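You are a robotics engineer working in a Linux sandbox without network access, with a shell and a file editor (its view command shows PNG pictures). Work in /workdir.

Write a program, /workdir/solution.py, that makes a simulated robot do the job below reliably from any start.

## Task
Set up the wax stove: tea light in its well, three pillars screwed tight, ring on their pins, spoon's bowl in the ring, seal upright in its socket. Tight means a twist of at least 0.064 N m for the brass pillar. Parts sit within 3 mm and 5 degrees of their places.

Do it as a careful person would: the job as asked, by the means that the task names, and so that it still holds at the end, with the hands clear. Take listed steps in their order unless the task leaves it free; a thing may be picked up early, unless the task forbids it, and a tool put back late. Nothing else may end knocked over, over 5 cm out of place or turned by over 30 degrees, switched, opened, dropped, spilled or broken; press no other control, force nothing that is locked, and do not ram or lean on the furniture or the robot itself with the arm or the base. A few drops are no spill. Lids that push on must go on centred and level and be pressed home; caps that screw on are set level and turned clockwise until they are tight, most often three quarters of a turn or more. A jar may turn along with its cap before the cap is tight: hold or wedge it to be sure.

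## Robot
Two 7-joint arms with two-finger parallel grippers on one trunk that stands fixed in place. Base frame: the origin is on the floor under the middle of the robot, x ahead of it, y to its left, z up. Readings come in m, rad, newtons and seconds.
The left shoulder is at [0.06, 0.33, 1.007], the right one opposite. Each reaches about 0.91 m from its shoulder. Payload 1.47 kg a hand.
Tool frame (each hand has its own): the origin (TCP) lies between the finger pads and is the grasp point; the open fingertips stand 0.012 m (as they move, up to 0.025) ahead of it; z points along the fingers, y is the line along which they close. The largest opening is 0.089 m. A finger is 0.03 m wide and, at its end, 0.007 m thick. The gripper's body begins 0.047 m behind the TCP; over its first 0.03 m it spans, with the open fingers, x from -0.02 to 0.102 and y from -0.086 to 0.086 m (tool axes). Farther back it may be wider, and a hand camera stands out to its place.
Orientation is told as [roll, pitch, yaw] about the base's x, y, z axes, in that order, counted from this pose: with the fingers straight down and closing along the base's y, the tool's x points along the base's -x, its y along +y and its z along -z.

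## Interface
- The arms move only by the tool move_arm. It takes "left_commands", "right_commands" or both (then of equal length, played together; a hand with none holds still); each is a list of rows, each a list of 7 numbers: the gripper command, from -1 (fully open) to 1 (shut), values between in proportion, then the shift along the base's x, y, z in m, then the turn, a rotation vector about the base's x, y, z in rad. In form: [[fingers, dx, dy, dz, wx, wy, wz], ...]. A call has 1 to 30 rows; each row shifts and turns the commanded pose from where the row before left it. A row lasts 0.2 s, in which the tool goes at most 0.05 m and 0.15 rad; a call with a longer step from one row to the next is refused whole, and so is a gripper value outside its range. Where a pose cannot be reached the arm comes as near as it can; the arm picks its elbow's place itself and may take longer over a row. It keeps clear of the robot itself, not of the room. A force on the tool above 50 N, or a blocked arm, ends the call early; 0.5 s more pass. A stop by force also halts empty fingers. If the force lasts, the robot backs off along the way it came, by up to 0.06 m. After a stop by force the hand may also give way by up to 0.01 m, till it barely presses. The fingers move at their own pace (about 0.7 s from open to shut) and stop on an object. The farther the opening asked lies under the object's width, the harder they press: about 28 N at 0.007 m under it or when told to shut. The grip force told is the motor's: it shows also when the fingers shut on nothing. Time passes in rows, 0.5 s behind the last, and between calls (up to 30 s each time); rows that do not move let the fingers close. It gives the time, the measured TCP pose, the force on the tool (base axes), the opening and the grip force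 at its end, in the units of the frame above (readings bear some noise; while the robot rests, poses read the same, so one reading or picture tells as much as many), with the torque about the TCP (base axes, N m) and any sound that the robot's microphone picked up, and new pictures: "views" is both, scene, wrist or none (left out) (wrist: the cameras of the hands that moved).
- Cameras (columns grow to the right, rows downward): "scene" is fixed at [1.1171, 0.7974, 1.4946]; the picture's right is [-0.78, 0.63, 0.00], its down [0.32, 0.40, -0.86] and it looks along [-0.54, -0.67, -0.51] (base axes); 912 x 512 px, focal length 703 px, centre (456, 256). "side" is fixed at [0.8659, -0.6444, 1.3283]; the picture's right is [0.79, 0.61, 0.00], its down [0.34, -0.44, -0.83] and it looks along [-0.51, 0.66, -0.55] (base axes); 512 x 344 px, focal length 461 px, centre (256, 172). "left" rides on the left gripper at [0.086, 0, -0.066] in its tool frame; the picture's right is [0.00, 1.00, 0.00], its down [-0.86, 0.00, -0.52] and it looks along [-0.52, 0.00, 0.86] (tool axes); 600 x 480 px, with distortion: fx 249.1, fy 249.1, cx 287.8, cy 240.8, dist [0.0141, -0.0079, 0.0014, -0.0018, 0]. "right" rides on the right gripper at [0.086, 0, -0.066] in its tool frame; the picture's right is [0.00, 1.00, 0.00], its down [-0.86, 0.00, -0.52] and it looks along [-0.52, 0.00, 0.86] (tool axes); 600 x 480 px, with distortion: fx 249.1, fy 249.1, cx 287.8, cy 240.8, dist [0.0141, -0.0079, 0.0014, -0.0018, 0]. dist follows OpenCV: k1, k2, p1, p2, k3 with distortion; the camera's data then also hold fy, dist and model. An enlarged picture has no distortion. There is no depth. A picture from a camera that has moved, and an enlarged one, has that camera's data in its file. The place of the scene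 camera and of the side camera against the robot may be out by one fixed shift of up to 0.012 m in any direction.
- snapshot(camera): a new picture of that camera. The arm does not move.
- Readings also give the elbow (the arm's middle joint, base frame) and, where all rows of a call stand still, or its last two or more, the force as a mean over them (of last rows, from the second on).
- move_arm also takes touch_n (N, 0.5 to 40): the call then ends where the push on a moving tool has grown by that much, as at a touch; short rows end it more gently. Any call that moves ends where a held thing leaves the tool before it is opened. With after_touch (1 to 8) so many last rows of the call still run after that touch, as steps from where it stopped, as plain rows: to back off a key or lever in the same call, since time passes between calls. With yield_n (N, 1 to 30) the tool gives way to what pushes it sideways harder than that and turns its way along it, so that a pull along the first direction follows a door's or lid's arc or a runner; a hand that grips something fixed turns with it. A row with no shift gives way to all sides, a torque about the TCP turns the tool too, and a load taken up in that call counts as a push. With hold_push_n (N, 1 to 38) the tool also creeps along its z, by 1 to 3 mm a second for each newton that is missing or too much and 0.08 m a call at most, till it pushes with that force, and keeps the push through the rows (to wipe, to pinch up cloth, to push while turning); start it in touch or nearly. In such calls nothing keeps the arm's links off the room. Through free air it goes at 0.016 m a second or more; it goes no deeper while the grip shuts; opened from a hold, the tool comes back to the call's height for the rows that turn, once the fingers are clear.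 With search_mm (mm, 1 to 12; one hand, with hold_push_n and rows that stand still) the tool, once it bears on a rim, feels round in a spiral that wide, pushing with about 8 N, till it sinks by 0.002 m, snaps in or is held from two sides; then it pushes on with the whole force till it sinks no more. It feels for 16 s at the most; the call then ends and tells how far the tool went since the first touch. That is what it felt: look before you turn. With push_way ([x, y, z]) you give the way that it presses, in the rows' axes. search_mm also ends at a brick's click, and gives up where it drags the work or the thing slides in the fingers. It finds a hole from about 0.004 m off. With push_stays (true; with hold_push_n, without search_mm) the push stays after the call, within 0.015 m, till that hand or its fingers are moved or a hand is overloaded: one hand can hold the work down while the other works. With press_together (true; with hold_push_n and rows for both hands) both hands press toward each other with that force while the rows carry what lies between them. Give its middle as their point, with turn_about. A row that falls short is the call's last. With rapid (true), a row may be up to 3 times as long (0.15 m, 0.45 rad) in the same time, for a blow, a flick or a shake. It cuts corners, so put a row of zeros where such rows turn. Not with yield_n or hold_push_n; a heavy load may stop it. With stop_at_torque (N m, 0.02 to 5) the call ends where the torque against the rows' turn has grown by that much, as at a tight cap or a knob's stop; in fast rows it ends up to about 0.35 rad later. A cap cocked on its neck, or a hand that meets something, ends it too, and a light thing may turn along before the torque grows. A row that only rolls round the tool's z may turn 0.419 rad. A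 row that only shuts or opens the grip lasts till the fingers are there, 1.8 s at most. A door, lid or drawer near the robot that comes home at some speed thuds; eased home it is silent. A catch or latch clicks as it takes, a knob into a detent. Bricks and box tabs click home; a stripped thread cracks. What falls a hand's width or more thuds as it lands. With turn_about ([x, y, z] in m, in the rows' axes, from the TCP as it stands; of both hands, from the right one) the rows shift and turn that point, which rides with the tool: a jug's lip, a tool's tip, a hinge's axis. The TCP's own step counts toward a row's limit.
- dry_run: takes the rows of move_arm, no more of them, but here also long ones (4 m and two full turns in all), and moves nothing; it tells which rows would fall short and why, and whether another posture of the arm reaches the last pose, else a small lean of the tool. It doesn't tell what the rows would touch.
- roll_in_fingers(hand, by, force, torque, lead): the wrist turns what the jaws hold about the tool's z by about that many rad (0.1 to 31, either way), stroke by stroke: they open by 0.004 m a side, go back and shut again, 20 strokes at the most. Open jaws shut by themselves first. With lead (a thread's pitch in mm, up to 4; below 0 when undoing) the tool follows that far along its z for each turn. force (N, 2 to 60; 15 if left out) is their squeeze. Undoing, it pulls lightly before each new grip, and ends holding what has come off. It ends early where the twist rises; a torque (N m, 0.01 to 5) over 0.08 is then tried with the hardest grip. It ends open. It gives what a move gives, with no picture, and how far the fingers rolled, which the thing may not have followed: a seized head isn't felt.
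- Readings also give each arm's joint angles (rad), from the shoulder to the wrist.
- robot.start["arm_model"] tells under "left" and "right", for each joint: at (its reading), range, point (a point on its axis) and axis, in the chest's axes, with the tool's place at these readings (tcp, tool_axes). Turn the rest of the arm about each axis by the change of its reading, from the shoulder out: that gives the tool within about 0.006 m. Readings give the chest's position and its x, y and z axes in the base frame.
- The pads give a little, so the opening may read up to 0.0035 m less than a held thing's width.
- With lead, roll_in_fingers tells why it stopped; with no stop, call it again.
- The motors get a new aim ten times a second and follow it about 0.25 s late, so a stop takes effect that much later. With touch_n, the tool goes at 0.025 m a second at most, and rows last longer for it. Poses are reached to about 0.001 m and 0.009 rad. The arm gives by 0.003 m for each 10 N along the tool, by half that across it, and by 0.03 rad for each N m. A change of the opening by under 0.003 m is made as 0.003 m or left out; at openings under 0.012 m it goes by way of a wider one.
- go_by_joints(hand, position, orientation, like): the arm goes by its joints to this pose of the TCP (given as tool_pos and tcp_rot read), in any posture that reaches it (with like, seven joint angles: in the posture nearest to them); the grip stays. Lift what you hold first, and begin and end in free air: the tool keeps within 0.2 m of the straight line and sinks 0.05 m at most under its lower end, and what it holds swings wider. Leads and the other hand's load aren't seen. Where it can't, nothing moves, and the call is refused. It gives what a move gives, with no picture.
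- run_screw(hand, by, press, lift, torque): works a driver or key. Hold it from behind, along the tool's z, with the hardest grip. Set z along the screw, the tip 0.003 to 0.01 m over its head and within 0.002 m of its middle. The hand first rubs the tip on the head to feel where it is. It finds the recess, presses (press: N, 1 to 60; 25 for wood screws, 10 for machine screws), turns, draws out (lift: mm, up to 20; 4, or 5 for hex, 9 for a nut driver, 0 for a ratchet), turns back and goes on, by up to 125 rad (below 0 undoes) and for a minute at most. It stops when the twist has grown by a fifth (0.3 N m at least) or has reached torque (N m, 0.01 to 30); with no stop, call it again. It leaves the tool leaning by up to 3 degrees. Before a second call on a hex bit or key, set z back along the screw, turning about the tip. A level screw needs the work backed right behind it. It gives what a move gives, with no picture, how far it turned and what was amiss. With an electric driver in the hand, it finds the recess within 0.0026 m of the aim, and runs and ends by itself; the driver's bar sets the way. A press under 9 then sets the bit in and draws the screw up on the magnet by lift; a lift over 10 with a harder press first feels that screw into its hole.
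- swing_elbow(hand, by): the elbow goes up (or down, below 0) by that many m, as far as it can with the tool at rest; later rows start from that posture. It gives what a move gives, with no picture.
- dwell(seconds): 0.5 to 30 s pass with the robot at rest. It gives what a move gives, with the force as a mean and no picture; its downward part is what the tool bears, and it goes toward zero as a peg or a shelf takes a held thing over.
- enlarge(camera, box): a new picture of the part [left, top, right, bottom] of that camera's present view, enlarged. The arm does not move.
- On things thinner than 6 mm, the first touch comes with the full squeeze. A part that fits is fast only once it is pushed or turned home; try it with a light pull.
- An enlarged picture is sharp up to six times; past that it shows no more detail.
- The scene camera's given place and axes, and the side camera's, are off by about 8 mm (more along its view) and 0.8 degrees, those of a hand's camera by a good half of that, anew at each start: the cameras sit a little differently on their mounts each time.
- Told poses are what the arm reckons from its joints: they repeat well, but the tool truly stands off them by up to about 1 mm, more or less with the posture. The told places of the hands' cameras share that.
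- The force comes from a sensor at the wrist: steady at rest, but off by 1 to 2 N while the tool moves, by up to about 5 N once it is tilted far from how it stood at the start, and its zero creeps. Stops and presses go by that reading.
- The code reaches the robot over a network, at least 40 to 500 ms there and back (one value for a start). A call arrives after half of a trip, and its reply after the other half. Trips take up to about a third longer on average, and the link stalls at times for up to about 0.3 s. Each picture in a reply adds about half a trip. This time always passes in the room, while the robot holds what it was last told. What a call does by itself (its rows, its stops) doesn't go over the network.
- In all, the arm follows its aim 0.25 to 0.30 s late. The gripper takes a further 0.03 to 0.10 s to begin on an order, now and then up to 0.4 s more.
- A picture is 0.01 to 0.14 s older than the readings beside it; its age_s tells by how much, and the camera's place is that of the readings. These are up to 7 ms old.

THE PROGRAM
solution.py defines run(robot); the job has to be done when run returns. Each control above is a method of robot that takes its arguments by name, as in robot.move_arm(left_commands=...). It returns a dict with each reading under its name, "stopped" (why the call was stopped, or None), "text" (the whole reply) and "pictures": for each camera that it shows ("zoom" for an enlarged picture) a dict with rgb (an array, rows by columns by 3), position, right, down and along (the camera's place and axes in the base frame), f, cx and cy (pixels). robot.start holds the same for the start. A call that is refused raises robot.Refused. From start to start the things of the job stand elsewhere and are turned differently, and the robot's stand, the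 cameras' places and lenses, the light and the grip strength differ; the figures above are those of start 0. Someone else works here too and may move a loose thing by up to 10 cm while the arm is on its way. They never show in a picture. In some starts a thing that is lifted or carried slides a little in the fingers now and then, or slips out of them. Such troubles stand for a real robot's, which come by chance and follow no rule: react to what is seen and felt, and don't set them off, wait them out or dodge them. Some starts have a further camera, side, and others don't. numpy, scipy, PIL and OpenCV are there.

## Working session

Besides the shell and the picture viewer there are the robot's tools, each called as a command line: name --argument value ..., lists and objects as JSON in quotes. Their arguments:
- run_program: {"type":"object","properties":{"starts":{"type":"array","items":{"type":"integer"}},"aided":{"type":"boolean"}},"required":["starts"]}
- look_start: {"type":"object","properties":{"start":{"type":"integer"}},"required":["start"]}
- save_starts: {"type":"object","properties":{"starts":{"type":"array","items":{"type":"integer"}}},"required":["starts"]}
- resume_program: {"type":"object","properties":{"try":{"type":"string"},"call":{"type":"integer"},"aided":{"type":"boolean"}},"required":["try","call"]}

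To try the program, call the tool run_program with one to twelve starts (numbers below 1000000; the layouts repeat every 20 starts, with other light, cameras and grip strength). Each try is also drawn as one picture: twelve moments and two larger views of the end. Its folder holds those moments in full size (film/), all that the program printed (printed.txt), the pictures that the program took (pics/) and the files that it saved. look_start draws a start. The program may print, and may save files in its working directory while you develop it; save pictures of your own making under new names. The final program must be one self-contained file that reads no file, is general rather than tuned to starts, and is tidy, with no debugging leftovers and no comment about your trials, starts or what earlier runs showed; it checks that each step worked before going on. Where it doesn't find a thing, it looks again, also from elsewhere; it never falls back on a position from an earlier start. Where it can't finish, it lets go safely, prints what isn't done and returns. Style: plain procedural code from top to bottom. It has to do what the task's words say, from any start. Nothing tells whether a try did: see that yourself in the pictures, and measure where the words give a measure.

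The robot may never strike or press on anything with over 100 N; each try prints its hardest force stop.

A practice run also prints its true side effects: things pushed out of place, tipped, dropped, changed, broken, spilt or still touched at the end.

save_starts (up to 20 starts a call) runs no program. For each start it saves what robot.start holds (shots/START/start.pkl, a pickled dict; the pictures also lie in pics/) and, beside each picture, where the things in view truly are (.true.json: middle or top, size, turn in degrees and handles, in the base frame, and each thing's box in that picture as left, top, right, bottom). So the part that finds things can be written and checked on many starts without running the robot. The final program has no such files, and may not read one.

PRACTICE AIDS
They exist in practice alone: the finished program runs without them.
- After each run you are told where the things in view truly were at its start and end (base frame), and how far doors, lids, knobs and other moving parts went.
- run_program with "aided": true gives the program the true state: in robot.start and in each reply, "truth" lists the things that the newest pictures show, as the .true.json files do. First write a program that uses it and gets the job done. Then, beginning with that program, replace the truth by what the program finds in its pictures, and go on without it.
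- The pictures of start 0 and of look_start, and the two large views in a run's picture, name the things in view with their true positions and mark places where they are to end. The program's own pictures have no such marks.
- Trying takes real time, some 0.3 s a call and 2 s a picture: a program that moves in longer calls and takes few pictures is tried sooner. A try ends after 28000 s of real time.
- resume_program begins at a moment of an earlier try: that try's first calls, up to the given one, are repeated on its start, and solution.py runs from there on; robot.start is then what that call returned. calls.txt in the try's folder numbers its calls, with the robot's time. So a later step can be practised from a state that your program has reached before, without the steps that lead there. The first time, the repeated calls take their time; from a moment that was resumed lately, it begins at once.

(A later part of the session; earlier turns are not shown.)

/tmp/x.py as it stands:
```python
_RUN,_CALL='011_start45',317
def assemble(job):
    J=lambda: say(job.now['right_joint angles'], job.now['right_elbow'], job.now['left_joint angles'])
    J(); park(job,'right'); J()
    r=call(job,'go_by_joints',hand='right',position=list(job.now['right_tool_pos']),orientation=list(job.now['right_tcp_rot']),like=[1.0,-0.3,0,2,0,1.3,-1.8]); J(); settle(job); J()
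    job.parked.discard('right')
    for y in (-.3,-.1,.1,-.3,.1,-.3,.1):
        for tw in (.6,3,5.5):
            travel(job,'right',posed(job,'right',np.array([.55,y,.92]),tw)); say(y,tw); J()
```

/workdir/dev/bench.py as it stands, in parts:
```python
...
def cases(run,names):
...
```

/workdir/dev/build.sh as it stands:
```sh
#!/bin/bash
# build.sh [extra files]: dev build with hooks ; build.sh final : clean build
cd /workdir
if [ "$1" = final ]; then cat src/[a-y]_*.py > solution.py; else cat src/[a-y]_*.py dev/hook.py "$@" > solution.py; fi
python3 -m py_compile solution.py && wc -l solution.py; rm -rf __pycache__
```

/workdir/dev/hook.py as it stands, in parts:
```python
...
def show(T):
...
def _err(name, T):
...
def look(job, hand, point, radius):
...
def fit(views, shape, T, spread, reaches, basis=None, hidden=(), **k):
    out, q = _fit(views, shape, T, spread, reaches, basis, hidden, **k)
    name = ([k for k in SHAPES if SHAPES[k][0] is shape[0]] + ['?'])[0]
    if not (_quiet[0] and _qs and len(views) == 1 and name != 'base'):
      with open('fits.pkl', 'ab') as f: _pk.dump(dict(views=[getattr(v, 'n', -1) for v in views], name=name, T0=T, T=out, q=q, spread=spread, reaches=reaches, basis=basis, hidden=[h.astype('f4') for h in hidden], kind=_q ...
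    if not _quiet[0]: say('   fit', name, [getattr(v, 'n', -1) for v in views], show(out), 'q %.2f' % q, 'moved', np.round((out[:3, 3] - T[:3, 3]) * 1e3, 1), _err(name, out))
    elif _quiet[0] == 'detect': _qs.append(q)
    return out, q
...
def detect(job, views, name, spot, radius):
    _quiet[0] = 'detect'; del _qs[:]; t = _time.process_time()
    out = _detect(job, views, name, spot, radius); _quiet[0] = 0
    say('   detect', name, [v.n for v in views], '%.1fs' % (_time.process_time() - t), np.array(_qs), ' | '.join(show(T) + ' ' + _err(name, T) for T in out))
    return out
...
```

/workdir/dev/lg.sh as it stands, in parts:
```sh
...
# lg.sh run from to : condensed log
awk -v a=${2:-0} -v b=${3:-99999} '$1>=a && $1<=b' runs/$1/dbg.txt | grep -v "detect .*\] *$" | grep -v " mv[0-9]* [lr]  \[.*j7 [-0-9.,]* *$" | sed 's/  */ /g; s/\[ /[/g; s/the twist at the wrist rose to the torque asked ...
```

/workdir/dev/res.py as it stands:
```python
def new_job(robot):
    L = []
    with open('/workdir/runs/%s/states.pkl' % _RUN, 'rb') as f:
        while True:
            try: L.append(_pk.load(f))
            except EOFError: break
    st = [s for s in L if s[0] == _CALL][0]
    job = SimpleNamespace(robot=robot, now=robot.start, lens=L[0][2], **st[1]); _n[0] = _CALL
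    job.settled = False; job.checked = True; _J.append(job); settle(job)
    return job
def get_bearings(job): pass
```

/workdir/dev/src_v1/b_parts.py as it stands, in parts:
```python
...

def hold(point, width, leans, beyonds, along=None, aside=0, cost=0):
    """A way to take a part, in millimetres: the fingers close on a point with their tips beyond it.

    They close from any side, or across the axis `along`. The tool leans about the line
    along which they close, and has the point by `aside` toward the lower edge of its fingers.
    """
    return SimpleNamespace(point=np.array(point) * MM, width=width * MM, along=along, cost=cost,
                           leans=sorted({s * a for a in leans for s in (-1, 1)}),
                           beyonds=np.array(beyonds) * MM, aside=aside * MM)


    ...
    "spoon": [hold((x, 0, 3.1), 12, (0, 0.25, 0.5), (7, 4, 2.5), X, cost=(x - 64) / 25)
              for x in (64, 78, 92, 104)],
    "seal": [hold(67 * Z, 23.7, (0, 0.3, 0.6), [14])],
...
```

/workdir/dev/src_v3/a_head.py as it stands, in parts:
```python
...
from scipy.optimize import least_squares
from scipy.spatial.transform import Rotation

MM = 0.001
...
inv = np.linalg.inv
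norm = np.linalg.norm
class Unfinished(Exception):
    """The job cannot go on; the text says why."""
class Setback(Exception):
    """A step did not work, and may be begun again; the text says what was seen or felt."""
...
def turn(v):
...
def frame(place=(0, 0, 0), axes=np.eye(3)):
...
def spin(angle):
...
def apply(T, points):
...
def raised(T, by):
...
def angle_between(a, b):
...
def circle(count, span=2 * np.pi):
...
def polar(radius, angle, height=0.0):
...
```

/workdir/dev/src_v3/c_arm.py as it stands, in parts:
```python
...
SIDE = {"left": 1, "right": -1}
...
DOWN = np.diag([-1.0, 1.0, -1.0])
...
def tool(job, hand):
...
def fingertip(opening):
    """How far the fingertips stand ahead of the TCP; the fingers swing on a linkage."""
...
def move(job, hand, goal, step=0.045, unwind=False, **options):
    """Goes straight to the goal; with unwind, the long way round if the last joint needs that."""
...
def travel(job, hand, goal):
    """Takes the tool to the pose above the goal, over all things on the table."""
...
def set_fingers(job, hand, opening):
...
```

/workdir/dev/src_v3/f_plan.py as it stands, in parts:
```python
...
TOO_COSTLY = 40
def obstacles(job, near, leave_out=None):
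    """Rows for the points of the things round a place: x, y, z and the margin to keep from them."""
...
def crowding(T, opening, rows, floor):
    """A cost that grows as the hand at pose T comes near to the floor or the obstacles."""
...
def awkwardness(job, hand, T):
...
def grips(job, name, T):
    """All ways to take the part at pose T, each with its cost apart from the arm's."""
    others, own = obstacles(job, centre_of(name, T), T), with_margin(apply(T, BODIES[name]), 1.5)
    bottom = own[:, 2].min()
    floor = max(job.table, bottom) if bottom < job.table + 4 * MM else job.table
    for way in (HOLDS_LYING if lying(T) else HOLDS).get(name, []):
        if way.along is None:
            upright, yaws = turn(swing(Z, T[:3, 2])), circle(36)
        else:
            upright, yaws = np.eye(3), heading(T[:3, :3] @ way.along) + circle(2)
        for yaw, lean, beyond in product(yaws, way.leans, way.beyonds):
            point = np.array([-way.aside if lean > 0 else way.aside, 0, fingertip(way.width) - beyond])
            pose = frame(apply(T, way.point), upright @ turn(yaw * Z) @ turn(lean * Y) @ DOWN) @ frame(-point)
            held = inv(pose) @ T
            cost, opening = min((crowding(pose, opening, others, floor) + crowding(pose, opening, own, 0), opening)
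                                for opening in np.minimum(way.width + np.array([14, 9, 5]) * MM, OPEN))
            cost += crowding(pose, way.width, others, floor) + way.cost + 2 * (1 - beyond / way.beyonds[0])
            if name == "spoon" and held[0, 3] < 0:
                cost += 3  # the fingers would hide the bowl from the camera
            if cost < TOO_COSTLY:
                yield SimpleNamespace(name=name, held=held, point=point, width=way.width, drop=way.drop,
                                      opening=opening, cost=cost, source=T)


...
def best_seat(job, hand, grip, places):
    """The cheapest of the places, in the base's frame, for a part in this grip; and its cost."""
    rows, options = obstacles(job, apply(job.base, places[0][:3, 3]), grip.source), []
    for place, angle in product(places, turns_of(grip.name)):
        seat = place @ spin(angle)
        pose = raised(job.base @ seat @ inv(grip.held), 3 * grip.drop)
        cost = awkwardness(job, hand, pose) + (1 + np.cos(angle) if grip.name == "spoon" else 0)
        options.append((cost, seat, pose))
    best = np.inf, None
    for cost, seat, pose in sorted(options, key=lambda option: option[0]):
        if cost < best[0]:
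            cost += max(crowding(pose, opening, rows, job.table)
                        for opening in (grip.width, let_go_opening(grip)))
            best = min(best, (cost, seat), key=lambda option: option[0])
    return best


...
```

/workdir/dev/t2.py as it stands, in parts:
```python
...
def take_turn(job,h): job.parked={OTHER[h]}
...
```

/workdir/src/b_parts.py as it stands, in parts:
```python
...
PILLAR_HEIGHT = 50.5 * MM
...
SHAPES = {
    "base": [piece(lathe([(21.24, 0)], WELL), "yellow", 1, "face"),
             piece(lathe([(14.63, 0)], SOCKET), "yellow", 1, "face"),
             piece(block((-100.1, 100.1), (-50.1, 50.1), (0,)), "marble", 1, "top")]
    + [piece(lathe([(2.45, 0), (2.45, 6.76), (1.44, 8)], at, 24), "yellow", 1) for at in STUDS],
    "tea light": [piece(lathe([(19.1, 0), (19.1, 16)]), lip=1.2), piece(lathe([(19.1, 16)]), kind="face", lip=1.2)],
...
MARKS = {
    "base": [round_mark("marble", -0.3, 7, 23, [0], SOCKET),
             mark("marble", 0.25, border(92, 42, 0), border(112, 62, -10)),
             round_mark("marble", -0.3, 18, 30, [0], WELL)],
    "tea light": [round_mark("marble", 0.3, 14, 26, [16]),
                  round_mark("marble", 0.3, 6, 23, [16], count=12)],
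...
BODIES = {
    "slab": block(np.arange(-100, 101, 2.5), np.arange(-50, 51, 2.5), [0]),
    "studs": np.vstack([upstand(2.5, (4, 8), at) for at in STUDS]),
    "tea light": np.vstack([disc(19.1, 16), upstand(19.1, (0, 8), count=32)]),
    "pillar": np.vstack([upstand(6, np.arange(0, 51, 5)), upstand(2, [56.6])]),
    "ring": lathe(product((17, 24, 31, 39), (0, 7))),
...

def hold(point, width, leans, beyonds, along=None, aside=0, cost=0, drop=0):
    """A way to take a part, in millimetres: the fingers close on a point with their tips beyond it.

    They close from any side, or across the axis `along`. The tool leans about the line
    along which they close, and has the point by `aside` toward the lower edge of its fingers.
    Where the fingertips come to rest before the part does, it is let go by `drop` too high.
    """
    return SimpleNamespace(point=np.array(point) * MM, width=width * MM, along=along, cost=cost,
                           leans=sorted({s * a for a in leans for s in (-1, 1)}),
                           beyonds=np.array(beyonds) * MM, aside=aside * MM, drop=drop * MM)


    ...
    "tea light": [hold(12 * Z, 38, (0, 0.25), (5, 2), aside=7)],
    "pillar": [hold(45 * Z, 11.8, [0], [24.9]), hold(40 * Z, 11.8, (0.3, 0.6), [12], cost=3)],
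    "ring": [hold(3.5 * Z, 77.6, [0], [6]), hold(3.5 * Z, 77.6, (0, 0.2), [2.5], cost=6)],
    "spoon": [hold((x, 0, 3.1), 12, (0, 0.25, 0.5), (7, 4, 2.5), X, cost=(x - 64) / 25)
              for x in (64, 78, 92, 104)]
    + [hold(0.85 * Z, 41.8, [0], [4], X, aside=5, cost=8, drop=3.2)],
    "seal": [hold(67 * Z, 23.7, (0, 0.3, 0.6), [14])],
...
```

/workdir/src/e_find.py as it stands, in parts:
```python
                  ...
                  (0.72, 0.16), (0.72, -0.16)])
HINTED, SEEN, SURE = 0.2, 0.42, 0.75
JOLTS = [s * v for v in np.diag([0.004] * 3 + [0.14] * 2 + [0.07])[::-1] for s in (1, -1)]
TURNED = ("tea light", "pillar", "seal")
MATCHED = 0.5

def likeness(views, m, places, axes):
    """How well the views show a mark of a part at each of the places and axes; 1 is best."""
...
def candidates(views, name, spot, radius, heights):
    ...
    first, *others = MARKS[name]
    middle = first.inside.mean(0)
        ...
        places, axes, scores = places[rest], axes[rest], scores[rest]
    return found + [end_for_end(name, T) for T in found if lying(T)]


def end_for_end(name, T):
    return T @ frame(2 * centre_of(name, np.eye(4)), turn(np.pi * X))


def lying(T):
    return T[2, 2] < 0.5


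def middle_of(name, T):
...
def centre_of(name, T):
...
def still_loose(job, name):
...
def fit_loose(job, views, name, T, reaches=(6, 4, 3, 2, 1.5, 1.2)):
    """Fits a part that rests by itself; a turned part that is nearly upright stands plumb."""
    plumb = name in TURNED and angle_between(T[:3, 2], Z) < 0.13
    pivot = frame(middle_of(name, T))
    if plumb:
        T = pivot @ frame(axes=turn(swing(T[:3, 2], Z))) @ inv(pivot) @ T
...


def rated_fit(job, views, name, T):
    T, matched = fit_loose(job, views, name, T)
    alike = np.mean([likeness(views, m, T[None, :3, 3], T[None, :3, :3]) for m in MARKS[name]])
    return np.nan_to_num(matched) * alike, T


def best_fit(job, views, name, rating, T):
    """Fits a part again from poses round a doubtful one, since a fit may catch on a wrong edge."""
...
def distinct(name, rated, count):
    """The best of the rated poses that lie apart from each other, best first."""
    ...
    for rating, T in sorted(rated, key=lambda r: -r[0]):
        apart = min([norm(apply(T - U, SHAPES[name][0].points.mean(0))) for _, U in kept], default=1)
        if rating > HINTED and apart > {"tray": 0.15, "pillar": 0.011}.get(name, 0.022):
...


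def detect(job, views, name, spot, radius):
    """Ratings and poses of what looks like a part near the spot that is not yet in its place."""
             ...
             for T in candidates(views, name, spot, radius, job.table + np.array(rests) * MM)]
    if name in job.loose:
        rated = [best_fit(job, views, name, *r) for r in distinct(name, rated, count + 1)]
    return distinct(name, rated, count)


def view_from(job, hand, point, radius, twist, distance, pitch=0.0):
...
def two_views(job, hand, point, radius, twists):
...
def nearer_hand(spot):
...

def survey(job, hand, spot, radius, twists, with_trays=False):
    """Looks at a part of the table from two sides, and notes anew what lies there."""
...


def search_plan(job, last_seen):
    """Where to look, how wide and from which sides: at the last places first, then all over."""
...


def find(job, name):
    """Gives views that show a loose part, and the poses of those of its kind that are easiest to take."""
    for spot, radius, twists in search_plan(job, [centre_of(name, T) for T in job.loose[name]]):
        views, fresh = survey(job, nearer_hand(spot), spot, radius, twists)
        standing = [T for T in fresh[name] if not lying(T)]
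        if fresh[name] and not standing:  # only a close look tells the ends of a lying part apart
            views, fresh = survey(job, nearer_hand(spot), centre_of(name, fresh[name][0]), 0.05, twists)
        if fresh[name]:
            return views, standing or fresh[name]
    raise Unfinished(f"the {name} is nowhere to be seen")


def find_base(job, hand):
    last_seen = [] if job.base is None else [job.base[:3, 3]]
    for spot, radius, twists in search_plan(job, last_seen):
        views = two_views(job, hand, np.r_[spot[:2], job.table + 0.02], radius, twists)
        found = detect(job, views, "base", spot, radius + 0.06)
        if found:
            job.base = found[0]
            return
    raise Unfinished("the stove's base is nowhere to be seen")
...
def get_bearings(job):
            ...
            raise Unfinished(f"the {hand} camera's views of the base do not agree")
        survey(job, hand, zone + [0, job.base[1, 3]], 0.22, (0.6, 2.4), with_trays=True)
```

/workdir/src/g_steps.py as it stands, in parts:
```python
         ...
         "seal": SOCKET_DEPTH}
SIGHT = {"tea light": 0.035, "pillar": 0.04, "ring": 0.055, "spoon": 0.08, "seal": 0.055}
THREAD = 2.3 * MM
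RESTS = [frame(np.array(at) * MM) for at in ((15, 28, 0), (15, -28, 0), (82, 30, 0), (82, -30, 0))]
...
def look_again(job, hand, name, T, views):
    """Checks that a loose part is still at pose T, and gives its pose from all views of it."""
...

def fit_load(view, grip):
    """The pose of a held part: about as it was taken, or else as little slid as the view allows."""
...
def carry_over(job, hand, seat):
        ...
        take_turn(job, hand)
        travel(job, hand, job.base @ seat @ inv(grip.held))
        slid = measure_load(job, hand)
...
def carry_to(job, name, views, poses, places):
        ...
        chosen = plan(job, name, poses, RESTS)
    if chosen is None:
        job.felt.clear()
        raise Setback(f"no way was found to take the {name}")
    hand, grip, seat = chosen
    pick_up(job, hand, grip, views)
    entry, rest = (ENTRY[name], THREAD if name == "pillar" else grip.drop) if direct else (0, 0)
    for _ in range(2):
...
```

View /tmp/m.png

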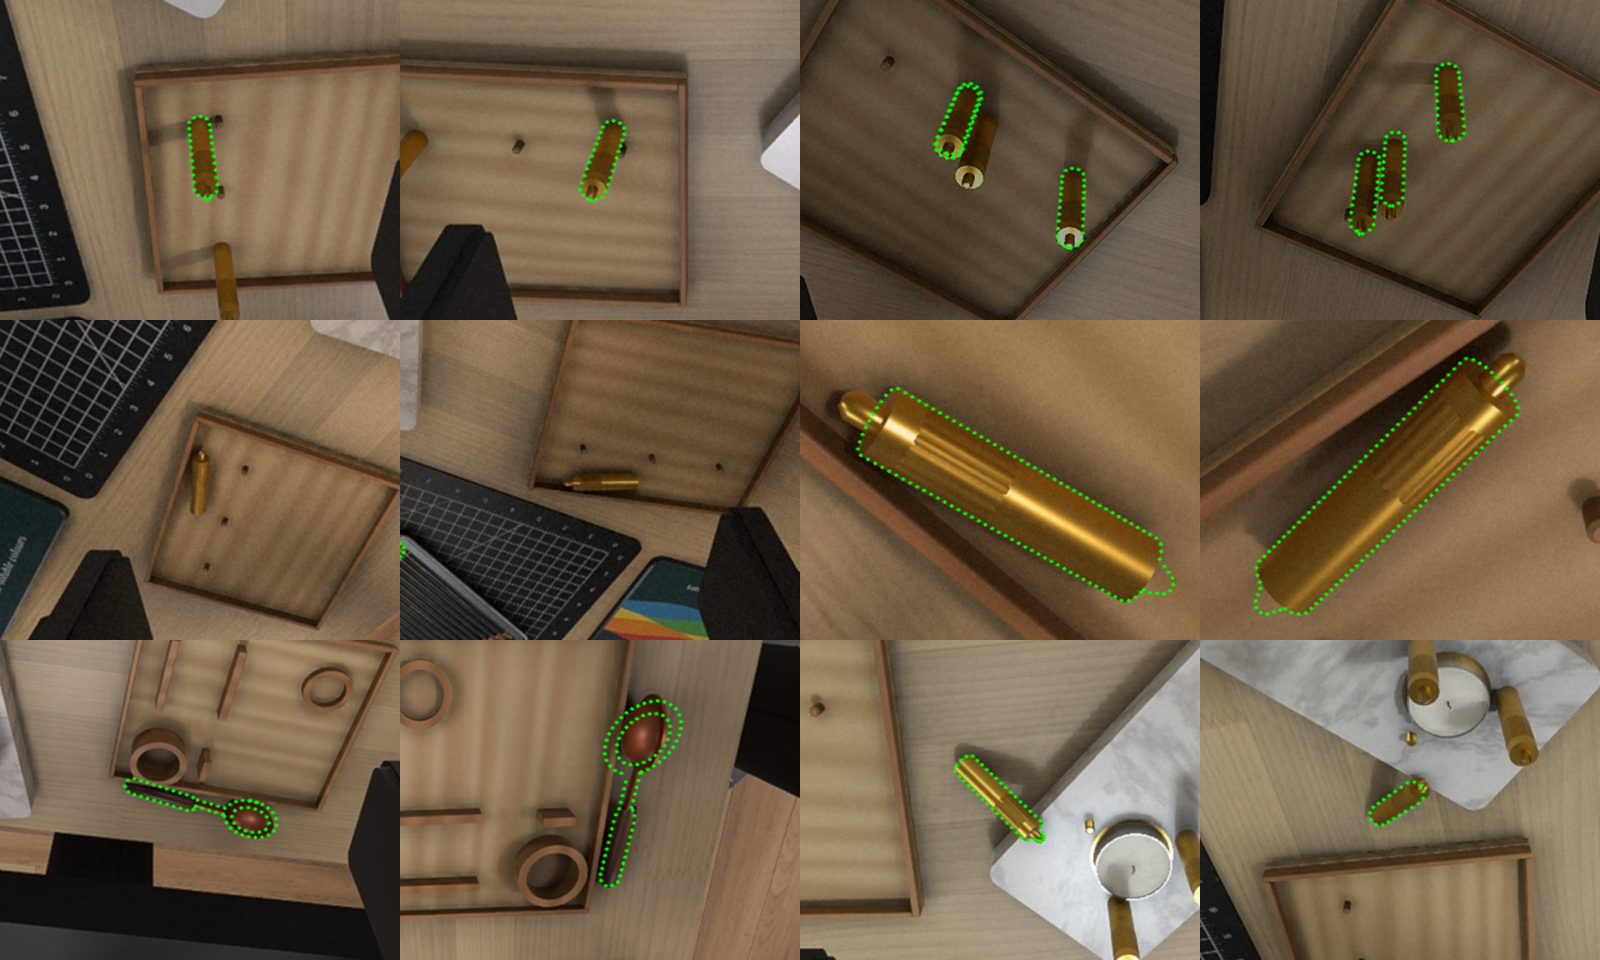

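```bash
cd /workdir && python3 - <<'E'
def sub(p,a,b):
    s=open(p).read(); assert s.count(a)==1,(p,a,s.count(a)); open(p,'w').write(s.replace(a,b))
p='src/e_find.py'
sub(p,'''    return found + [end_for_end(name, T) for T in found if lying(T)]


def end_for_end(name, T):
    return T @ frame(2 * centre_of(name, np.eye(4)), turn(np.pi * X))


def lying(T):
    return T[2, 2] < 0.5
''','''    return found


def lying(T):
    return T[2, 2] < 0.7


def standing(name, T):
    return name in ("tea light", "pillar", "seal") and angle_between(T[:3, 2], Z) < 0.13
''')
sub(p,'''TURNED = ("tea light", "pillar", "seal")
''','''END_FOR_END = frame(PILLAR_HEIGHT * Z, turn(np.pi * X))
''')
sub(p,'''    plumb = name in TURNED and angle_between(T[:3, 2], Z) < 0.13
    pivot = frame(middle_of(name, T))
''','''    plumb, pivot = standing(name, T), frame(middle_of(name, T))
''')
sub(p,'''    T, matched = fit_loose(job, views, name, T)
    alike =''','''    """How much the views show a loose part near pose T, and its fitted pose."""
    T, matched = fit_loose(job, views, name, T)
    sunk = min(apply(T, part.points)[:, 2].min() for part in SHAPES[name]) < job.table - 5 * MM
    if sunk or any(norm(middle_of(name, T - job.base @ P)) < 8 * MM for other, P in job.done if other == name):
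        return 0, T
    alike =''')
sub(p,'''norm(apply(T - U, SHAPES[name][0].points.mean(0)))''','''norm(middle_of(name, T - U))''')
sub(p,'''    if name in job.loose:
        rated = [best_fit(job, views, name, *r) for r in distinct(name, rated, count + 1)]
''','''    if name in job.loose:
        rated = [best_fit(job, views, name, *r) for r in distinct(name, rated, count + 1)]
    if name == "pillar":
        rated += [rated_fit(job, views, name, T @ END_FOR_END) for _, T in rated if lying(T)]
''')
s=open(p).read()
a=s.index('def survey'); b=s.index('def search_plan')
s=s[:a]+'''def take_note(job, name, rated):
    """Notes where parts of a kind were seen anew, keeps the places of the others, and gives the new ones."""
    fresh = [T for rating, T in rated if rating > SEEN]
    unseen = [T for T in job.loose[name] if all(norm(centre_of(name, T - U)) > 0.012 for U in fresh)]
    job.loose[name] = (fresh + unseen)[:still_loose(job, name)]
    return fresh


def survey(job, hand, spot, radius, twists):
    """Looks at a part of the table from two sides, and notes anew what lies there."""
    views = two_views(job, hand, np.r_[spot[:2], job.table + 0.02], radius, twists)
    rated = {name: detect(job, views, name, spot, radius) for name in job.loose if still_loose(job, name)}
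    for name in rated:
        take_note(job, name, rated[name])
    return views, rated


def note_trays(job, views, spot, radius):
    for T in [T for rating, T in detect(job, views, "tray", spot, radius) if rating > 0.3]:
        job.fixed += [("tray", T), ("tray floor", T)]
        for U in (T, T @ spin(np.pi)):
            if np.mean([likeness(views, m, U[None, :3, 3], U[:3, :3]) for m in MARKS["fittings"]]) > 0.3:
                job.fixed.append(("fittings", U))


'''+s[b:]
a=s.index('def find(job'); b=s.index('def find_base')
s=s[:a]+'''def find(job, name):
    """Gives views that show loose parts of a kind, and their poses; what does not stand gets a close look."""
    for spot, radius, twists in search_plan(job, [centre_of(name, T) for T in job.loose[name]]):
        hand = nearer_hand(spot)
        views, rated = survey(job, hand, spot, radius, twists)
        plain = [T for rating, T in rated[name] if rating > SEEN and standing(name, T)]
        if plain:
            return views, plain
        for _, T in rated[name]:
            spot, radius = centre_of(name, T), SIGHT[name] + 0.02
            views = two_views(job, hand, spot, radius, twists)
            fresh = take_note(job, name, detect(job, views, name, spot, radius))
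            if fresh:
                return views, fresh
    raise Unfinished(f"the {name} is nowhere to be seen")


'''+s[b:]
open(p,'w').write(s)
sub(p,"            job.base = found[0]\n","            job.base = found[0][1]\n")
sub(p,'''        survey(job, hand, zone + [0, job.base[1, 3]], 0.22, (0.6, 2.4), with_trays=True)
''','''        spot = zone + [0, job.base[1, 3]]
        note_trays(job, survey(job, hand, spot, 0.22, (0.6, 2.4))[0], spot, 0.22)
''')
sub(p,'''HINTED, SEEN''','''SIGHT = {"tea light": 0.035, "pillar": 0.04, "ring": 0.055, "spoon": 0.08, "seal": 0.055}
HINTED, SEEN''')
g='src/g_steps.py'
sub(g,'''SIGHT = {"tea light": 0.035, "pillar": 0.04, "ring": 0.055, "spoon": 0.08, "seal": 0.055}
''','')
sub('src/b_parts.py','''    "pillar": [hold(45 * Z, 11.8, [0], [24.9]), hold(40 * Z, 11.8, (0.3, 0.6), [12], cost=3)],''','''    "pillar": [hold(45 * Z, 11.8, [0], [24.9]), hold(45 * Z, 11.8, [0], [24.9], aside=10, cost=4),
               hold(40 * Z, 11.8, (0.3, 0.6), [12], cost=3)],''')
sub('src/b_parts.py','''              for x in (64, 78, 92, 104)]
    + [hold(0.85 * Z, 41.8, [0], [4], X, aside=5, cost=8, drop=3.2)],''','''              for x in (64, 78, 92, 104)],''')
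sub('src/b_parts.py',"aside=0, cost=0, drop=0):","aside=0, cost=0):")
sub('src/b_parts.py','''    Where the fingertips come to rest before the part does, it is let go by `drop` too high.
''','')
sub('src/b_parts.py',", aside=aside * MM, drop=drop * MM)",", aside=aside * MM)")
f='src/f_plan.py'
sub(f,"width=way.width, drop=way.drop,","width=way.width,")
sub(f,"raised(job.base @ seat @ inv(grip.held), 3 * grip.drop)","job.base @ seat @ inv(grip.held)")
sub(g,'''THREAD if name == "pillar" else grip.drop)''','''THREAD if name == "pillar" else 0)''')
open(f,'a').write('''

def way_out(job, name, T):
    """The short level shift that frees a part best from what stands round it."""
    body, rows = apply(T, BODIES[name]), obstacles(job, centre_of(name, T), T)
    around = KDTree(rows[rows[:, 2] > body[:, 2].min() + 3 * MM, :2])

    def room(shift):
        gaps = [around.query((body + share * shift)[:, :2])[0].min() for share in (0.25, 0.5, 0.75, 1)]
        return np.minimum(gaps, 0.015).sum() - 0.1 * norm(T[:3, 3] + shift - job.base[:3, 3])

    return max((polar(0.02, a) for a in circle(24)), key=room)


def press_on(job, name, T):
    """The hand and pose in which shut fingers best bear on the top of a part."""
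    body, rows = apply(T, BODIES[name]), obstacles(job, centre_of(name, T), T)
    top = middle_of(name, T)
    top[2] = body[norm((body - top)[:, :2], axis=1) < 0.02, 2].max()
    asides = {"spoon": [0], "ring": [0.024]}.get(name, [0, 0.011])
    poses = [frame(top, turn(yaw * Z) @ DOWN) @ frame([aside, 0, -fingertip(0)])
             for aside, yaw in product(asides, circle(24))]
    cost, hand, pose = min(((crowding(P, 0, rows, job.table) + awkwardness(job, h, P), h, P)
                            for h, P in product(SIDE, poses)), key=lambda option: option[0])
    return (hand, pose) if cost < TOO_COSTLY else None
''')
sub('src/a_head.py',"from scipy.spatial.transform","from scipy.spatial import KDTree\nfrom scipy.spatial.transform")
sub(g,'''    if chosen is None:
        job.felt.clear()
        raise Setback(f"no way was found to take the {name}")
''','''    if chosen is None or job.setbacks % 3 == 2 and chosen[1].cost > 10:
        job.felt.clear()
        if not standing(name, poses[0]):
            drag_clear(job, name, poses[0], views)
        raise Setback(f"no good way was found to take the {name} as it lay")
''')
sub(g,'''def fit_load(view, grip):''','''def drag_clear(job, name, T, views):
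    """Draws a part that is hemmed in a little aside, with shut fingers on its top."""
    chosen = press_on(job, name, T)
    if chosen:
        hand, pose = chosen
        take_turn(job, hand)
        travel(job, hand, pose)
        look_again(job, hand, name, T, views)
        set_fingers(job, hand, 0)
        if not move(job, hand, raised(pose, 8 * MM), 0.01, touch_n=3):
            if move(job, hand, raised(pose, -8 * MM), 0.002, touch_n=3):
                move(job, hand, frame(way_out(job, name, T)) @ tool(job, hand), 0.003, hold_push_n=4)


def fit_load(view, grip):''')
h='dev/hook.py'
sub(h,"' | '.join(show(T) + ' ' + _err(name, T) for T in out))","' | '.join('r%.2f ' % r + show(T) + ' ' + _err(name, T) for r, T in out))")
sub(h,"'%.1fs' % (_time.process_time() - t), np.array(_qs), ' | '","'%.1fs' % (_time.process_time() - t), ' | '")
sub(h,"    if not (_quiet[0] and _qs and len(views) == 1 and name != 'base'):","    if not _quiet[0]:")
E
sed -i 's/grep -v "detect .\*\\] \*\$"/grep -v "detect .*s *$"/' dev/lg.sh; cat dev/lg.sh | cut -c1-150
export OMP_NUM_THREADS=1 OPENBLAS_NUM_THREADS=1; time python3 dev/b3.py "pillar"; grep BRING runs/016_start10[2-4]/dbg.txt runs/016_start10[0157]/dbg.txt | cut -c6- | sed 's/.dbg.txt//' | awk '{printf "%s %s %s %s; ", $1,$(NF-5),$(NF-3),$NF}' | sed 's/016_start//g'
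```

```text
#!/bin/bash
# lg.sh run from to : condensed log
awk -v a=${2:-0} -v b=${3:-99999} '$1>=a && $1<=b' runs/$1/dbg.txt | grep -v "detect .*s *$" | grep -v " mv[0-9]* [lr]  \[.*j7 [-0-9.,]* *$" | sed 's/
pillar 57 rating pct 5/10/25/50 [0.54 0.62 0.75 0.88] err pct 50/75/90 [0.9 1.2 1.6] time 1.2 false 5
   T r 0.81 e 3.5 016_start101 (239, 242) tilt 61/56 rad 0.16
   T r 0.00 e 53.8 015_start58 (306, 309) tilt 0/0 rad 0.16
   F r 0.32 e 25.6 016_start100 (170, 173) tilt 0/74 rad 0.16
   F r 0.27 e 16.6 016_start106 (144, 147) tilt 0/55 rad 0.05
   F r 0.26 e 191.0 015_start51 (53, 56) tilt 0/55 rad 0.16
   F r 0.26 e 566.6 015_start51 (25, 28) tilt 0/124 rad 0.22
102: BRING light 50; 102: 151.2 pillar 89; 102: 316.0 pillar 138; 102: 477.2 pillar 187; 102: 625.8 ring 230; 102: 668.3 ring 254; 102: 731.9 spoon 293; 102: 782.3 spoon 317; 102: 794.5 spoon 324; 102: 805.5 spoon 330; 102: 873.4 spoon 361; 103: BRING light 50; 103: 173.8 pillar 95; 103: 342.4 pillar 144; 103: 381.6 pillar 164; 103: 529.4 pillar 207; 103: 697.0 pillar 281; 103: 722.4 pillar 293; 103: 751.4 pillar 305; 103: 912.2 pillar 373; 103: 948.3 pillar 387; 103: 974.6 pillar 399; 103:1000.6 103:1000.6 pillar 411; 103:1027.8 103:1027.8 pillar 423; 103:1055.4 103:1055.4 pillar 435; 104: BRING light 50; 104: 137.9 pillar 89; 104: 170.9 pillar 109; 104: 312.3 pillar 158; 104: 320.0 pillar 164; 104: 332.8 pillar 170; 104: 346.2 pillar 176; 104: 360.7 pillar 182; 104: 373.4 pillar 188; 104: 385.4 pillar 194; 104: 399.1 pillar 200; 104: 410.0 pillar 206; 104: 558.6 pillar 259; 104: 716.5 ring 316; 104: 769.8 spoon 357; 104: 801.4 spoon 376; 104: 857.8 seal 416; 104: 884.4 seal 436; 100: BRING light 51; 100: 183.1 pillar 92; 100: 348.3 pillar 146; 100: 388.1 pillar 166; 100: 548.4 pillar 210; 100: 567.4 pillar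 218; 100: 800.9 ring 295; 100: 850.9 ring 322; 100: 920.1 spoon 361; 100: 960.5 spoon 381; 100:1028.3 100:1028.3 seal 421; 100:1073.2 100:1073.2 seal 447; 101: BRING light 53; 101: BRING light 75; 101: 185.2 pillar 121; 101: 323.8 pillar 169; 101: 461.1 pillar 215; 101: 492.8 pillar 235; 101: 728.2 ring 329; 101: 765.6 ring 351; 101: 796.5 ring 374; 101: 847.3 spoon 418; 101: 879.6 spoon 438; 101: 943.9 seal 482; 101: 972.1 seal 501; 101: 995.5 seal 520; 105: BRING light 50; 105: 174.4 pillar 96; 105: 326.4 pillar 141; 105: 470.7 pillar 189; 105: 501.8 pillar 208; 105: 637.4 ring 251; 105: 688.2 ring 280; 105: 753.2 spoon 323; 105: 798.5 spoon 351; 105: 865.5 seal 399; 105: 899.2 seal 424; 107: BRING light 51; 107: BRING light 68; 107: BRING light 94; 107: 214.4 pillar 143; 107: 347.0 pillar 185; 107: 480.8 pillar 227; 107: 513.5 pillar 247; 107: 613.1 pillar 300; 107: 946.4 ring 436; 107: 989.0 ring 462; 107:1038.4 107:1038.4 spoon 501; 107:1062.7 107:1062.7 spoon 515; 107:1089.9 107:1089.9 spoon 530; 107:1098.2 107:1098.2 spoon 537; 107:1138.2 107:1138.2 spoon 559; 107:1188.3 107:1188.3 seal 599; 107:1296.6 107:1296.6 seal 669; 
real	0m29.459s
user	0m51.726s
sys	0m5.446s
```

```bash
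cd /workdir && python3 - <<'E'
s=open('dev/res.py').read()
s=s.replace("    L = []\n","    L = []\n    _RUN, _CALL = _RES[int(_os.getcwd().split('start')[-1].split('_')[0].split('/')[0])]\n",1)
open('dev/res.py','w').write(s)
E
echo "_RES={103:('016_start103',281),102:('016_start102',317),100:('016_start100',447),101:('016_start101',520),105:('016_start105',424),107:('016_start107',669),104:('016_start104',357)}" > /tmp/x.py; dev/build.sh dev/res.py /tmp/x.py
```

```text
1551 solution.py
```

resume_program --try "016_start102" --call 317 --aided true

```text
start 102: the program ran to its end; ended at 1246 s after 229 calls; force stops 0; side effects: none; picture: runs/017_start102/film.png
truly, at the start (base frame, m): marble stove base middle [0.46, 0.138, 0.774], turned 12.0 degrees; tea light middle [0.447, 0.309, 0.775], turned 156.0 degrees; brass ring middle [0.533, -0.048, 0.783], turned -93.0 degrees; melting spoon middle [0.425, -0.079, 0.783], turned 85.0 degrees; wax seal middle [0.562, -0.229, 0.801], turned 176.0 degrees; brass pillar middle [0.533, 0.41, 0.796], turned -104.0 degrees; brass pillar middle [0.52, 0.357, 0.796], turned -104.0 degrees; brass pillar middle [0.506, 0.303, 0.796], turned -104.0 degrees; spoon tray middle [0.502, -0.087, 0.772], turned -93.0 degrees; pillar tray middle [0.486, 0.365, 0.767], turned -104.0 degrees; brush cap middle [0.65, -0.207, 0.768], turned 10.0 degrees; mixing saucer middle [0.675, -0.34, 0.768], turned -90.0 degrees; water brush middle [0.712, 0.022, 0.769], turned -89.0 degrees
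truly, at the end (base frame, m): marble stove base middle [0.459, 0.138, 0.774], turned 12.0 degrees; tea light middle [0.418, 0.129, 0.784], turned 110.0 degrees; brass ring middle [0.418, 0.13, 0.835], turned 12.0 degrees; melting spoon middle [0.379, 0.113, 0.837], turned -158.0 degrees; wax seal middle [0.515, 0.15, 0.813], turned -152.0 degrees; brass pillar middle [0.445, 0.12, 0.81], turned 164.0 degrees; brass pillar middle [0.412, 0.157, 0.81], turned 166.0 degrees; brass pillar middle [0.396, 0.11, 0.81], turned -123.0 degrees; pillar tray middle [0.486, 0.365, 0.767], turned -104.0 degrees
truly, parts that move: heat tool switch slides from 0 (shut) to 12 (open) mm: 0 at the start, 0 to 0 on the way, 0 at the end
Setback: the fingers met something beside the spoon
Setback: the fingers met something beside the spoon
Setback: no good way was found to take the spoon as it lay
Setback: the fingers met something beside the spoon
Setback: the fingers met something beside the spoon
Setback: no good way was found to take the spoon as it lay
The wax stove is set up.
```

resume_program --try "016_start103" --call 281 --aided true

```text
start 103: the program ran to its end; ended at 1205 s after 236 calls; force stops 0; side effects: none; picture: runs/018_start103/film.png
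truly, at the start (base frame, m): marble stove base middle [0.536, 0.13, 0.774], turned -161.0 degrees; tea light middle [0.526, 0.347, 0.775], turned 62.0 degrees; brass ring middle [0.551, -0.064, 0.783], turned -99.0 degrees; melting spoon middle [0.416, -0.151, 0.773], turned 175.0 degrees; wax seal middle [0.574, -0.239, 0.801], turned -153.0 degrees; brass pillar middle [0.555, 0.439, 0.796], turned -75.0 degrees; brass pillar middle [0.569, 0.386, 0.796], turned -75.0 degrees; brass pillar middle [0.584, 0.333, 0.796], turned -75.0 degrees; spoon tray middle [0.517, -0.099, 0.772], turned -99.0 degrees; pillar tray middle [0.536, 0.377, 0.767], turned -75.0 degrees; brush cap middle [0.7, -0.207, 0.768], turned 10.0 degrees
truly, at the end (base frame, m): marble stove base middle [0.536, 0.131, 0.774], turned -161.0 degrees; tea light middle [0.576, 0.145, 0.784], turned 51.0 degrees; brass ring middle [0.575, 0.145, 0.835], turned -41.0 degrees; melting spoon middle [0.59, 0.105, 0.837], turned -70.0 degrees; wax seal middle [0.481, 0.111, 0.813], turned -126.0 degrees; brass pillar middle [0.585, 0.117, 0.81], turned -116.0 degrees; brass pillar middle [0.594, 0.166, 0.81], turned 107.0 degrees; brass pillar middle [0.547, 0.15, 0.81], turned -23.0 degrees; pillar tray middle [0.536, 0.377, 0.767], turned -75.0 degrees
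truly, parts that move: heat tool switch slides from 0 (shut) to 12 (open) mm: 0 at the start, 0 to 0 on the way, 0 at the end
Setback: no good way was found to take the pillar as it lay
The wax stove is set up.
```

```bash
cd /workdir && dev/lg.sh 017_start102 0 1150 210 | grep -v "detect seal\|fit base\|fit [tpr]\|BRING" | grep -v "fit spoon \[[0-9]*\] "; echo; dev/lg.sh 018_start103 0 860 210 | grep -v "detect [sr]\|fit base\|BRING" | head -32
```

```text
 797.2 detect spoon [322, 325] 4.1s r0.62 [404.3 -111.9 772.2] [-13. 6.2] yaw 87.1 ERR [-0.1 0.2 -0.7] t15
 812.7 detect spoon [328, 331] 3.6s r0.69 [404.5 -112.3 772.4] [-13. 5.8] yaw 87.3 ERR [-0. -0.2 -0.3] t15
 812.7 PLAN spoon right 0.8s cost 7.1 open 17 held [91.9 -0.7 16.9] [-5.2 13.2] yaw -180.0 seat [-42. 0. 57.5] ax [0. 0.] yaw -170.1 lean 0.00 tw 5.49 st 0.391 lean 0.25 tw 3.78 st 0.501
 825.5 fit spoon [328, 331, 336] [404.1 -112.4 772.7] [-14.8 6.1] yaw 87.0 q 0.81 moved [-0.4 -0.1 0.3] ERR [-0.2 -0.4 -0.1] t15
 831.1 #337 mv10 r touch_n=3 [407.4 -19.7 793.1] F [-0.1, -0.8, 1.2] gap 16.4 row 10: TOUCH
 832.4 PRINT Setback: the fingers met something beside the spoon
 861.2 detect spoon [349, 352] 3.6s r0.66 [404. -111.9 772.5] [-10.5 5.8] yaw 87.0 ERR [-0.4 0.2 -0.2] t15
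 875.0 detect spoon [355, 358] 4.0s r0.70 [404.5 -111.9 772.6] [-13.2 6.1] yaw 87.2 ERR [-0. 0.1 -0.3] t15
 875.0 PLAN spoon right 0.7s cost 10.7 open 17 held [61.2 -0.7 3.5] [-19.3 13.5] yaw 180.0 seat [-42. 0. 57.5] ax [0. 0.] yaw -170.1 lean 0.25 tw 5.43 st 0.331 lean 0.42 tw 3.77 st 0.579
 888.8 fit spoon [355, 358, 363] [404.1 -112. 772.7] [-14.3 6.2] yaw 87.0 q 0.86 moved [-0.4 -0.1 0.2] ERR [-0.2 0. -0.2] t15
 894.6 #364 mv10 r touch_n=3 [407. -54.1 793. ] F [-0.3, -1.1, 0.5] gap 16.4 row 10: TOUCH
 895.8 PRINT Setback: the fingers met something beside the spoon
 908.1 detect spoon [370, 373] 2.7s r0.59 [404.3 -112.5 772. ] [-13.7 6.1] yaw 87.0 ERR [-0.1 -0.4 -0.9] t15
 919.9 detect spoon [376, 379] 3.2s r0.64 [404.6 -112.2 772.5] [-13.5 6.1] yaw 87.3 ERR [-0. -0.1 -0.5] t15
 932.4 fit spoon [376, 379, 383] [404.7 -112.1 772.7] [-13.8 6. ] yaw 87.3 q 0.81 moved [0.2 0.1 0.2] ERR [0.2 -0.1 -0.1] t15
 938.6 #385 mv8 l touch_n=3 [403.6 -110.8 809.4] F [-0.4, -0.3, 0.4] gap 0.0 
 941.0 #386 mv8 l touch_n=3 [405.3 -113. 798.8] F [0.2, 0.0, 0.9] gap 0.0 row 8: TOUCH
 943.3 #387 mv7 l hold_push_n=4 [384.2 -112.4 793.9] F [-0.3, 0.0, 0.3] gap 0.0 
 943.3 PRINT Setback: no good way was found to take the spoon as it lay
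 957.5 detect spoon [392, 395] 3.8s r0.71 [404.4 -111.4 772.3] [-11.4 5.5] yaw 89.7 ERR [-0.1 -0.3 -0.6] t15
 975.9 detect spoon [398, 401] 2.0s r0.75 [404.4 -111.1 772.4] [-12.6 5.5] yaw 89.8 ERR [-0.1 -0. -0.5] t15
 975.9 PLAN spoon right 0.5s cost 2.5 open 17 held [64. -0.7 17.7] [-5.4 12.6] yaw 180.0 seat [-42. 0. 57.5] ax [0. 0.] yaw -170.1 lean 0.00 tw 5.40 st 0.371 lean 0.24 tw 3.75 st 0.521
 989.9 fit spoon [398, 401, 407] [404.1 -111.3 772.4] [-13.8 5.5] yaw 89.6 q 0.87 moved [-0.3 -0.1 -0. ] ERR [-0.2 -0.1 -0.4] t15
 995.4 #408 mv10 r touch_n=3 [404. -46.6 793.1] F [-1.0, -0.4, 1.0] gap 17.2 row 10: TOUCH
 996.6 PRINT Setback: the fingers met something beside the spoon
1009.8 detect spoon [414, 417] 2.0s r0.68 [404.2 -111.3 772.4] [-14.2 5.8] yaw 89.6 ERR [-0. -0.2 -0.6] t15
1022.3 detect spoon [420, 423] 3.3s r0.70 [404.4 -111.4 772.4] [-13.5 5.3] yaw 89.8 ERR [-0. -0.3 -0.4] t15
1022.3 PLAN spoon right 0.7s cost 4.6 open 21 held [103.8 -0.7 15.6] [-5.3 13.5] yaw 180.0 seat [-42. 0. 57.5] ax [0. 0.] yaw -170.1 lean 0.00 tw 5.47 st 0.397 lean 0.25 tw 3.79 st 0.493
1033.2 fit spoon [420, 423, 428] [404. -111.6 772. ] [-13.4 5.2] yaw 89.6 q 0.85 moved [-0.4 -0.2 -0.4] ERR [-0.3 -0.4 -0.6] t15
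1038.9 #429 mv10 r touch_n=3 [404.1 -8. 793.2] F [-1.0, -0.5, 1.0] gap 20.8 row 10: TOUCH
1040.1 PRINT Setback: the fingers met something beside the spoon
1052.1 detect spoon [435, 438] 3.4s r0.64 [404.5 -111.4 772.2] [-13.1 5.6] yaw 89.7 ERR [0.2 -0.3 -0.8] t15
1065.1 detect spoon [441, 444] 3.5s r0.73 [404.5 -111.3 772.5] [-13.4 5.4] yaw 89.8 ERR [0.1 -0.2 -0.4] t15
1078.7 fit spoon [441, 444, 448] [404.9 -111.2 773. ] [-13.5 5.4] yaw 89.9 q 0.85 moved [0.4 0.1 0.5] ERR [0.4 -0.1 0.2] t15
1085.5 #450 mv9 l touch_n=3 [404. -111.3 810. ] F [0.1, -0.1, 0.3] gap 0.0 
1088.0 #451 mv8 l touch_n=3 [404.1 -111.7 798.5] F [0.1, -0.1, 1.4] gap 0.0 row 8: TOUCH
1090.3 #452 mv7 l hold_push_n=4 [385.1 -107.3 797. ] F [1.7, -0.6, 4.0] gap 0.0 
1090.3 PRINT Setback: no good way was found to take the spoon as it lay
1104.8 detect spoon [457, 460] 2.3s r0.90 [386.7 -106. 771.6] [-0.8 5.6] yaw 89.3 ERR [0.2 0.1 -1.3] t5
1119.5 detect spoon [463, 466] 1.8s r0.91 [386.4 -105.4 772.3] [-0.7 5.4] yaw 89.3 ERR [-0.1 0.7 -0.4] t5
1119.5 PLAN spoon right 0.5s cost 0.7 open 26 held [64. -0. 15.] [-5.4 0.7] yaw 180.0 seat [-42. 0. 57.5] ax [0. 0.] yaw -170.1 lean 0.00 tw 5.45 st 0.361 lean 0.09 tw 3.73 st 0.487
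1133.5 fit spoon [463, 466, 472] [386.3 -106. 771.8] [-1.1 5. ] yaw 89.3 q 0.94 moved [-0.1 -0.6 -0.5] ERR [-0.1 0.2 -0.7] t5
1138.9 #473 mv10 r touch_n=3 [386.7 -42.4 787.1] F [-0.3, -0.7, 0.1] gap 25.6 
1140.2 fit spoon [463, 466, 472, 475] [386.2 -105.9 771.9] [-0.7 5.1] yaw 89.3 q 0.95 moved [-0.1 0.1 0.1] ERR [-0.2 0.2 -0.6] t5
1145.0 TRUE in hand spoon [21.2 0. 20.4] est [21.4 -0.1 21. ] tilt 5 z 0.783 call 478

 708.6 detect pillar [285, 288] 2.7s r0.67 [617.9 336.9 774.1] [-26.7 63.3] yaw -155.2 ERR [0.1 2.4 0.3] t90
 725.4 detect pillar [291, 294] 2.6s r0.58 [617. 339.1 774.3] [-26.7 63.3] yaw -107.0 ERR [-0.9 4.6 0.2] t90
 733.5 fit pillar [297] [616.1 339.8 777.5] [-26.4 63.5] yaw -67.0 q 0.90 moved [-0.9 0.7 3.1] ERR [-1.6 5.3 2.2] t90
 733.5 fit pillar [291, 294, 297] [616. 340.9 774.4] [-26.7 63.3] yaw -115.4 q 0.83 moved [-1. 1.8 0. ] ERR [-1.8 6.4 0.2] t90
 739.9 #299 mv8 l touch_n=3 [608.2 351.8 811.8] F [-0.3, -0.7, -0.3] gap 0.0 
 742.0 #300 mv8 l touch_n=3 [608.5 351.8 804.5] F [-0.3, -0.8, 0.5] gap 0.0 row 6: TOUCH
 744.4 #301 mv7 l hold_push_n=4 [589.2 345.7 802.7] F [-0.6, -1.6, 2.5] gap 0.0 
 744.4 PRINT Setback: no good way was found to take the pillar as it lay
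 756.5 detect pillar [306, 309] 2.1s r0.78 [583.9 383.9 773.7] [27. -62.9] yaw -65.2 ERR [0.9 -0.4 1.5] t90
 772.4 detect pillar [312, 315] 1.3s r0.88 [584. 384.2 773.7] [26.8 -63.2] yaw -7.1 ERR [0.8 -0.3 0.9] t90
 772.4 PLAN pillar left 1.1s cost 2.2 open 17 held [-24.9 0. 39.5] [63.8 -0. ] yaw -1.3 seat [-67.1 -14.5 0. ] ax [0. 0.] yaw 70.0 lean 0.45 tw 2.00 st 0.523 lean 1.12 tw 1.80 st 0.478
 780.9 fit pillar [320] [584.7 382.6 775. ] [26.6 -63.3] yaw -34.4 q 1.00 moved [0.7 -1.5 1.3] ERR [1.5 -1.8 2.7] t90
 780.9 fit pillar [312, 315, 320] [584. 384.1 773.7] [26.7 -63.3] yaw -28.2 q 0.97 moved [0. -0. 0.] ERR [0.8 -0.3 0.8] t90
 786.3 #321 mv10 l touch_n=3 [600.9 348.3 799.2] F [-0.6, -0.4, -0.4] gap 16.7 
 795.6 fit pillar [329] [584.8 382.3 775.2] [26.7 -63.3] yaw -51.3 q 0.91 moved [0.8 -1.8 1.5] ERR [1.6 -2.1 1.6] t90
 795.6 fit pillar [312, 315, 320, 329] [584. 384.1 773.7] [26.8 -63.2] yaw -64.8 q 0.87 moved [0. -0. 0.] ERR [0.9 -0.4 -0.1] t90
 800.9 TRUE in hand pillar [0.5 0.2 26.6] est [1.1 0. 26.7] tilt 90 z 0.789 call 332
 809.1 load [337] [-25.7 0.1 39.4] [64.5 -0.1] yaw -0.3 moved [-1.3 0. 0. ] q 0.93 max 0.93 n 1 ERR [0.1 -0.6 -1.2] t0
 815.1 #339 mv10 l touch_n=3 [595.8 190.8 837.1] F [-0.5, -1.0, -0.8] gap 11.6 
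 816.5 load [341] [-25.7 0.1 39.4] [64.5 -0.1] yaw -0.3 moved [0. -0. 0.] q 1.00 max 1.00 n 1 ERR [0.3 0.3 -0.4] t0
 819.0 #343 mv1 l touch_n=3 [595.8 190.9 834. ] F [-0.7, -0.4, -1.1] gap 11.6 
 822.8 #345 mv8 l touch_n=3 [595.8 190.7 823.1] F [-0.3, -0.8, -0.4] gap 11.6 row 8: TOUCH
 840.4 #354 mv9 l touch_n=3 [594.6 166.4 828.5] F [-0.2, -0.6, -0.4] gap 25.6 
```

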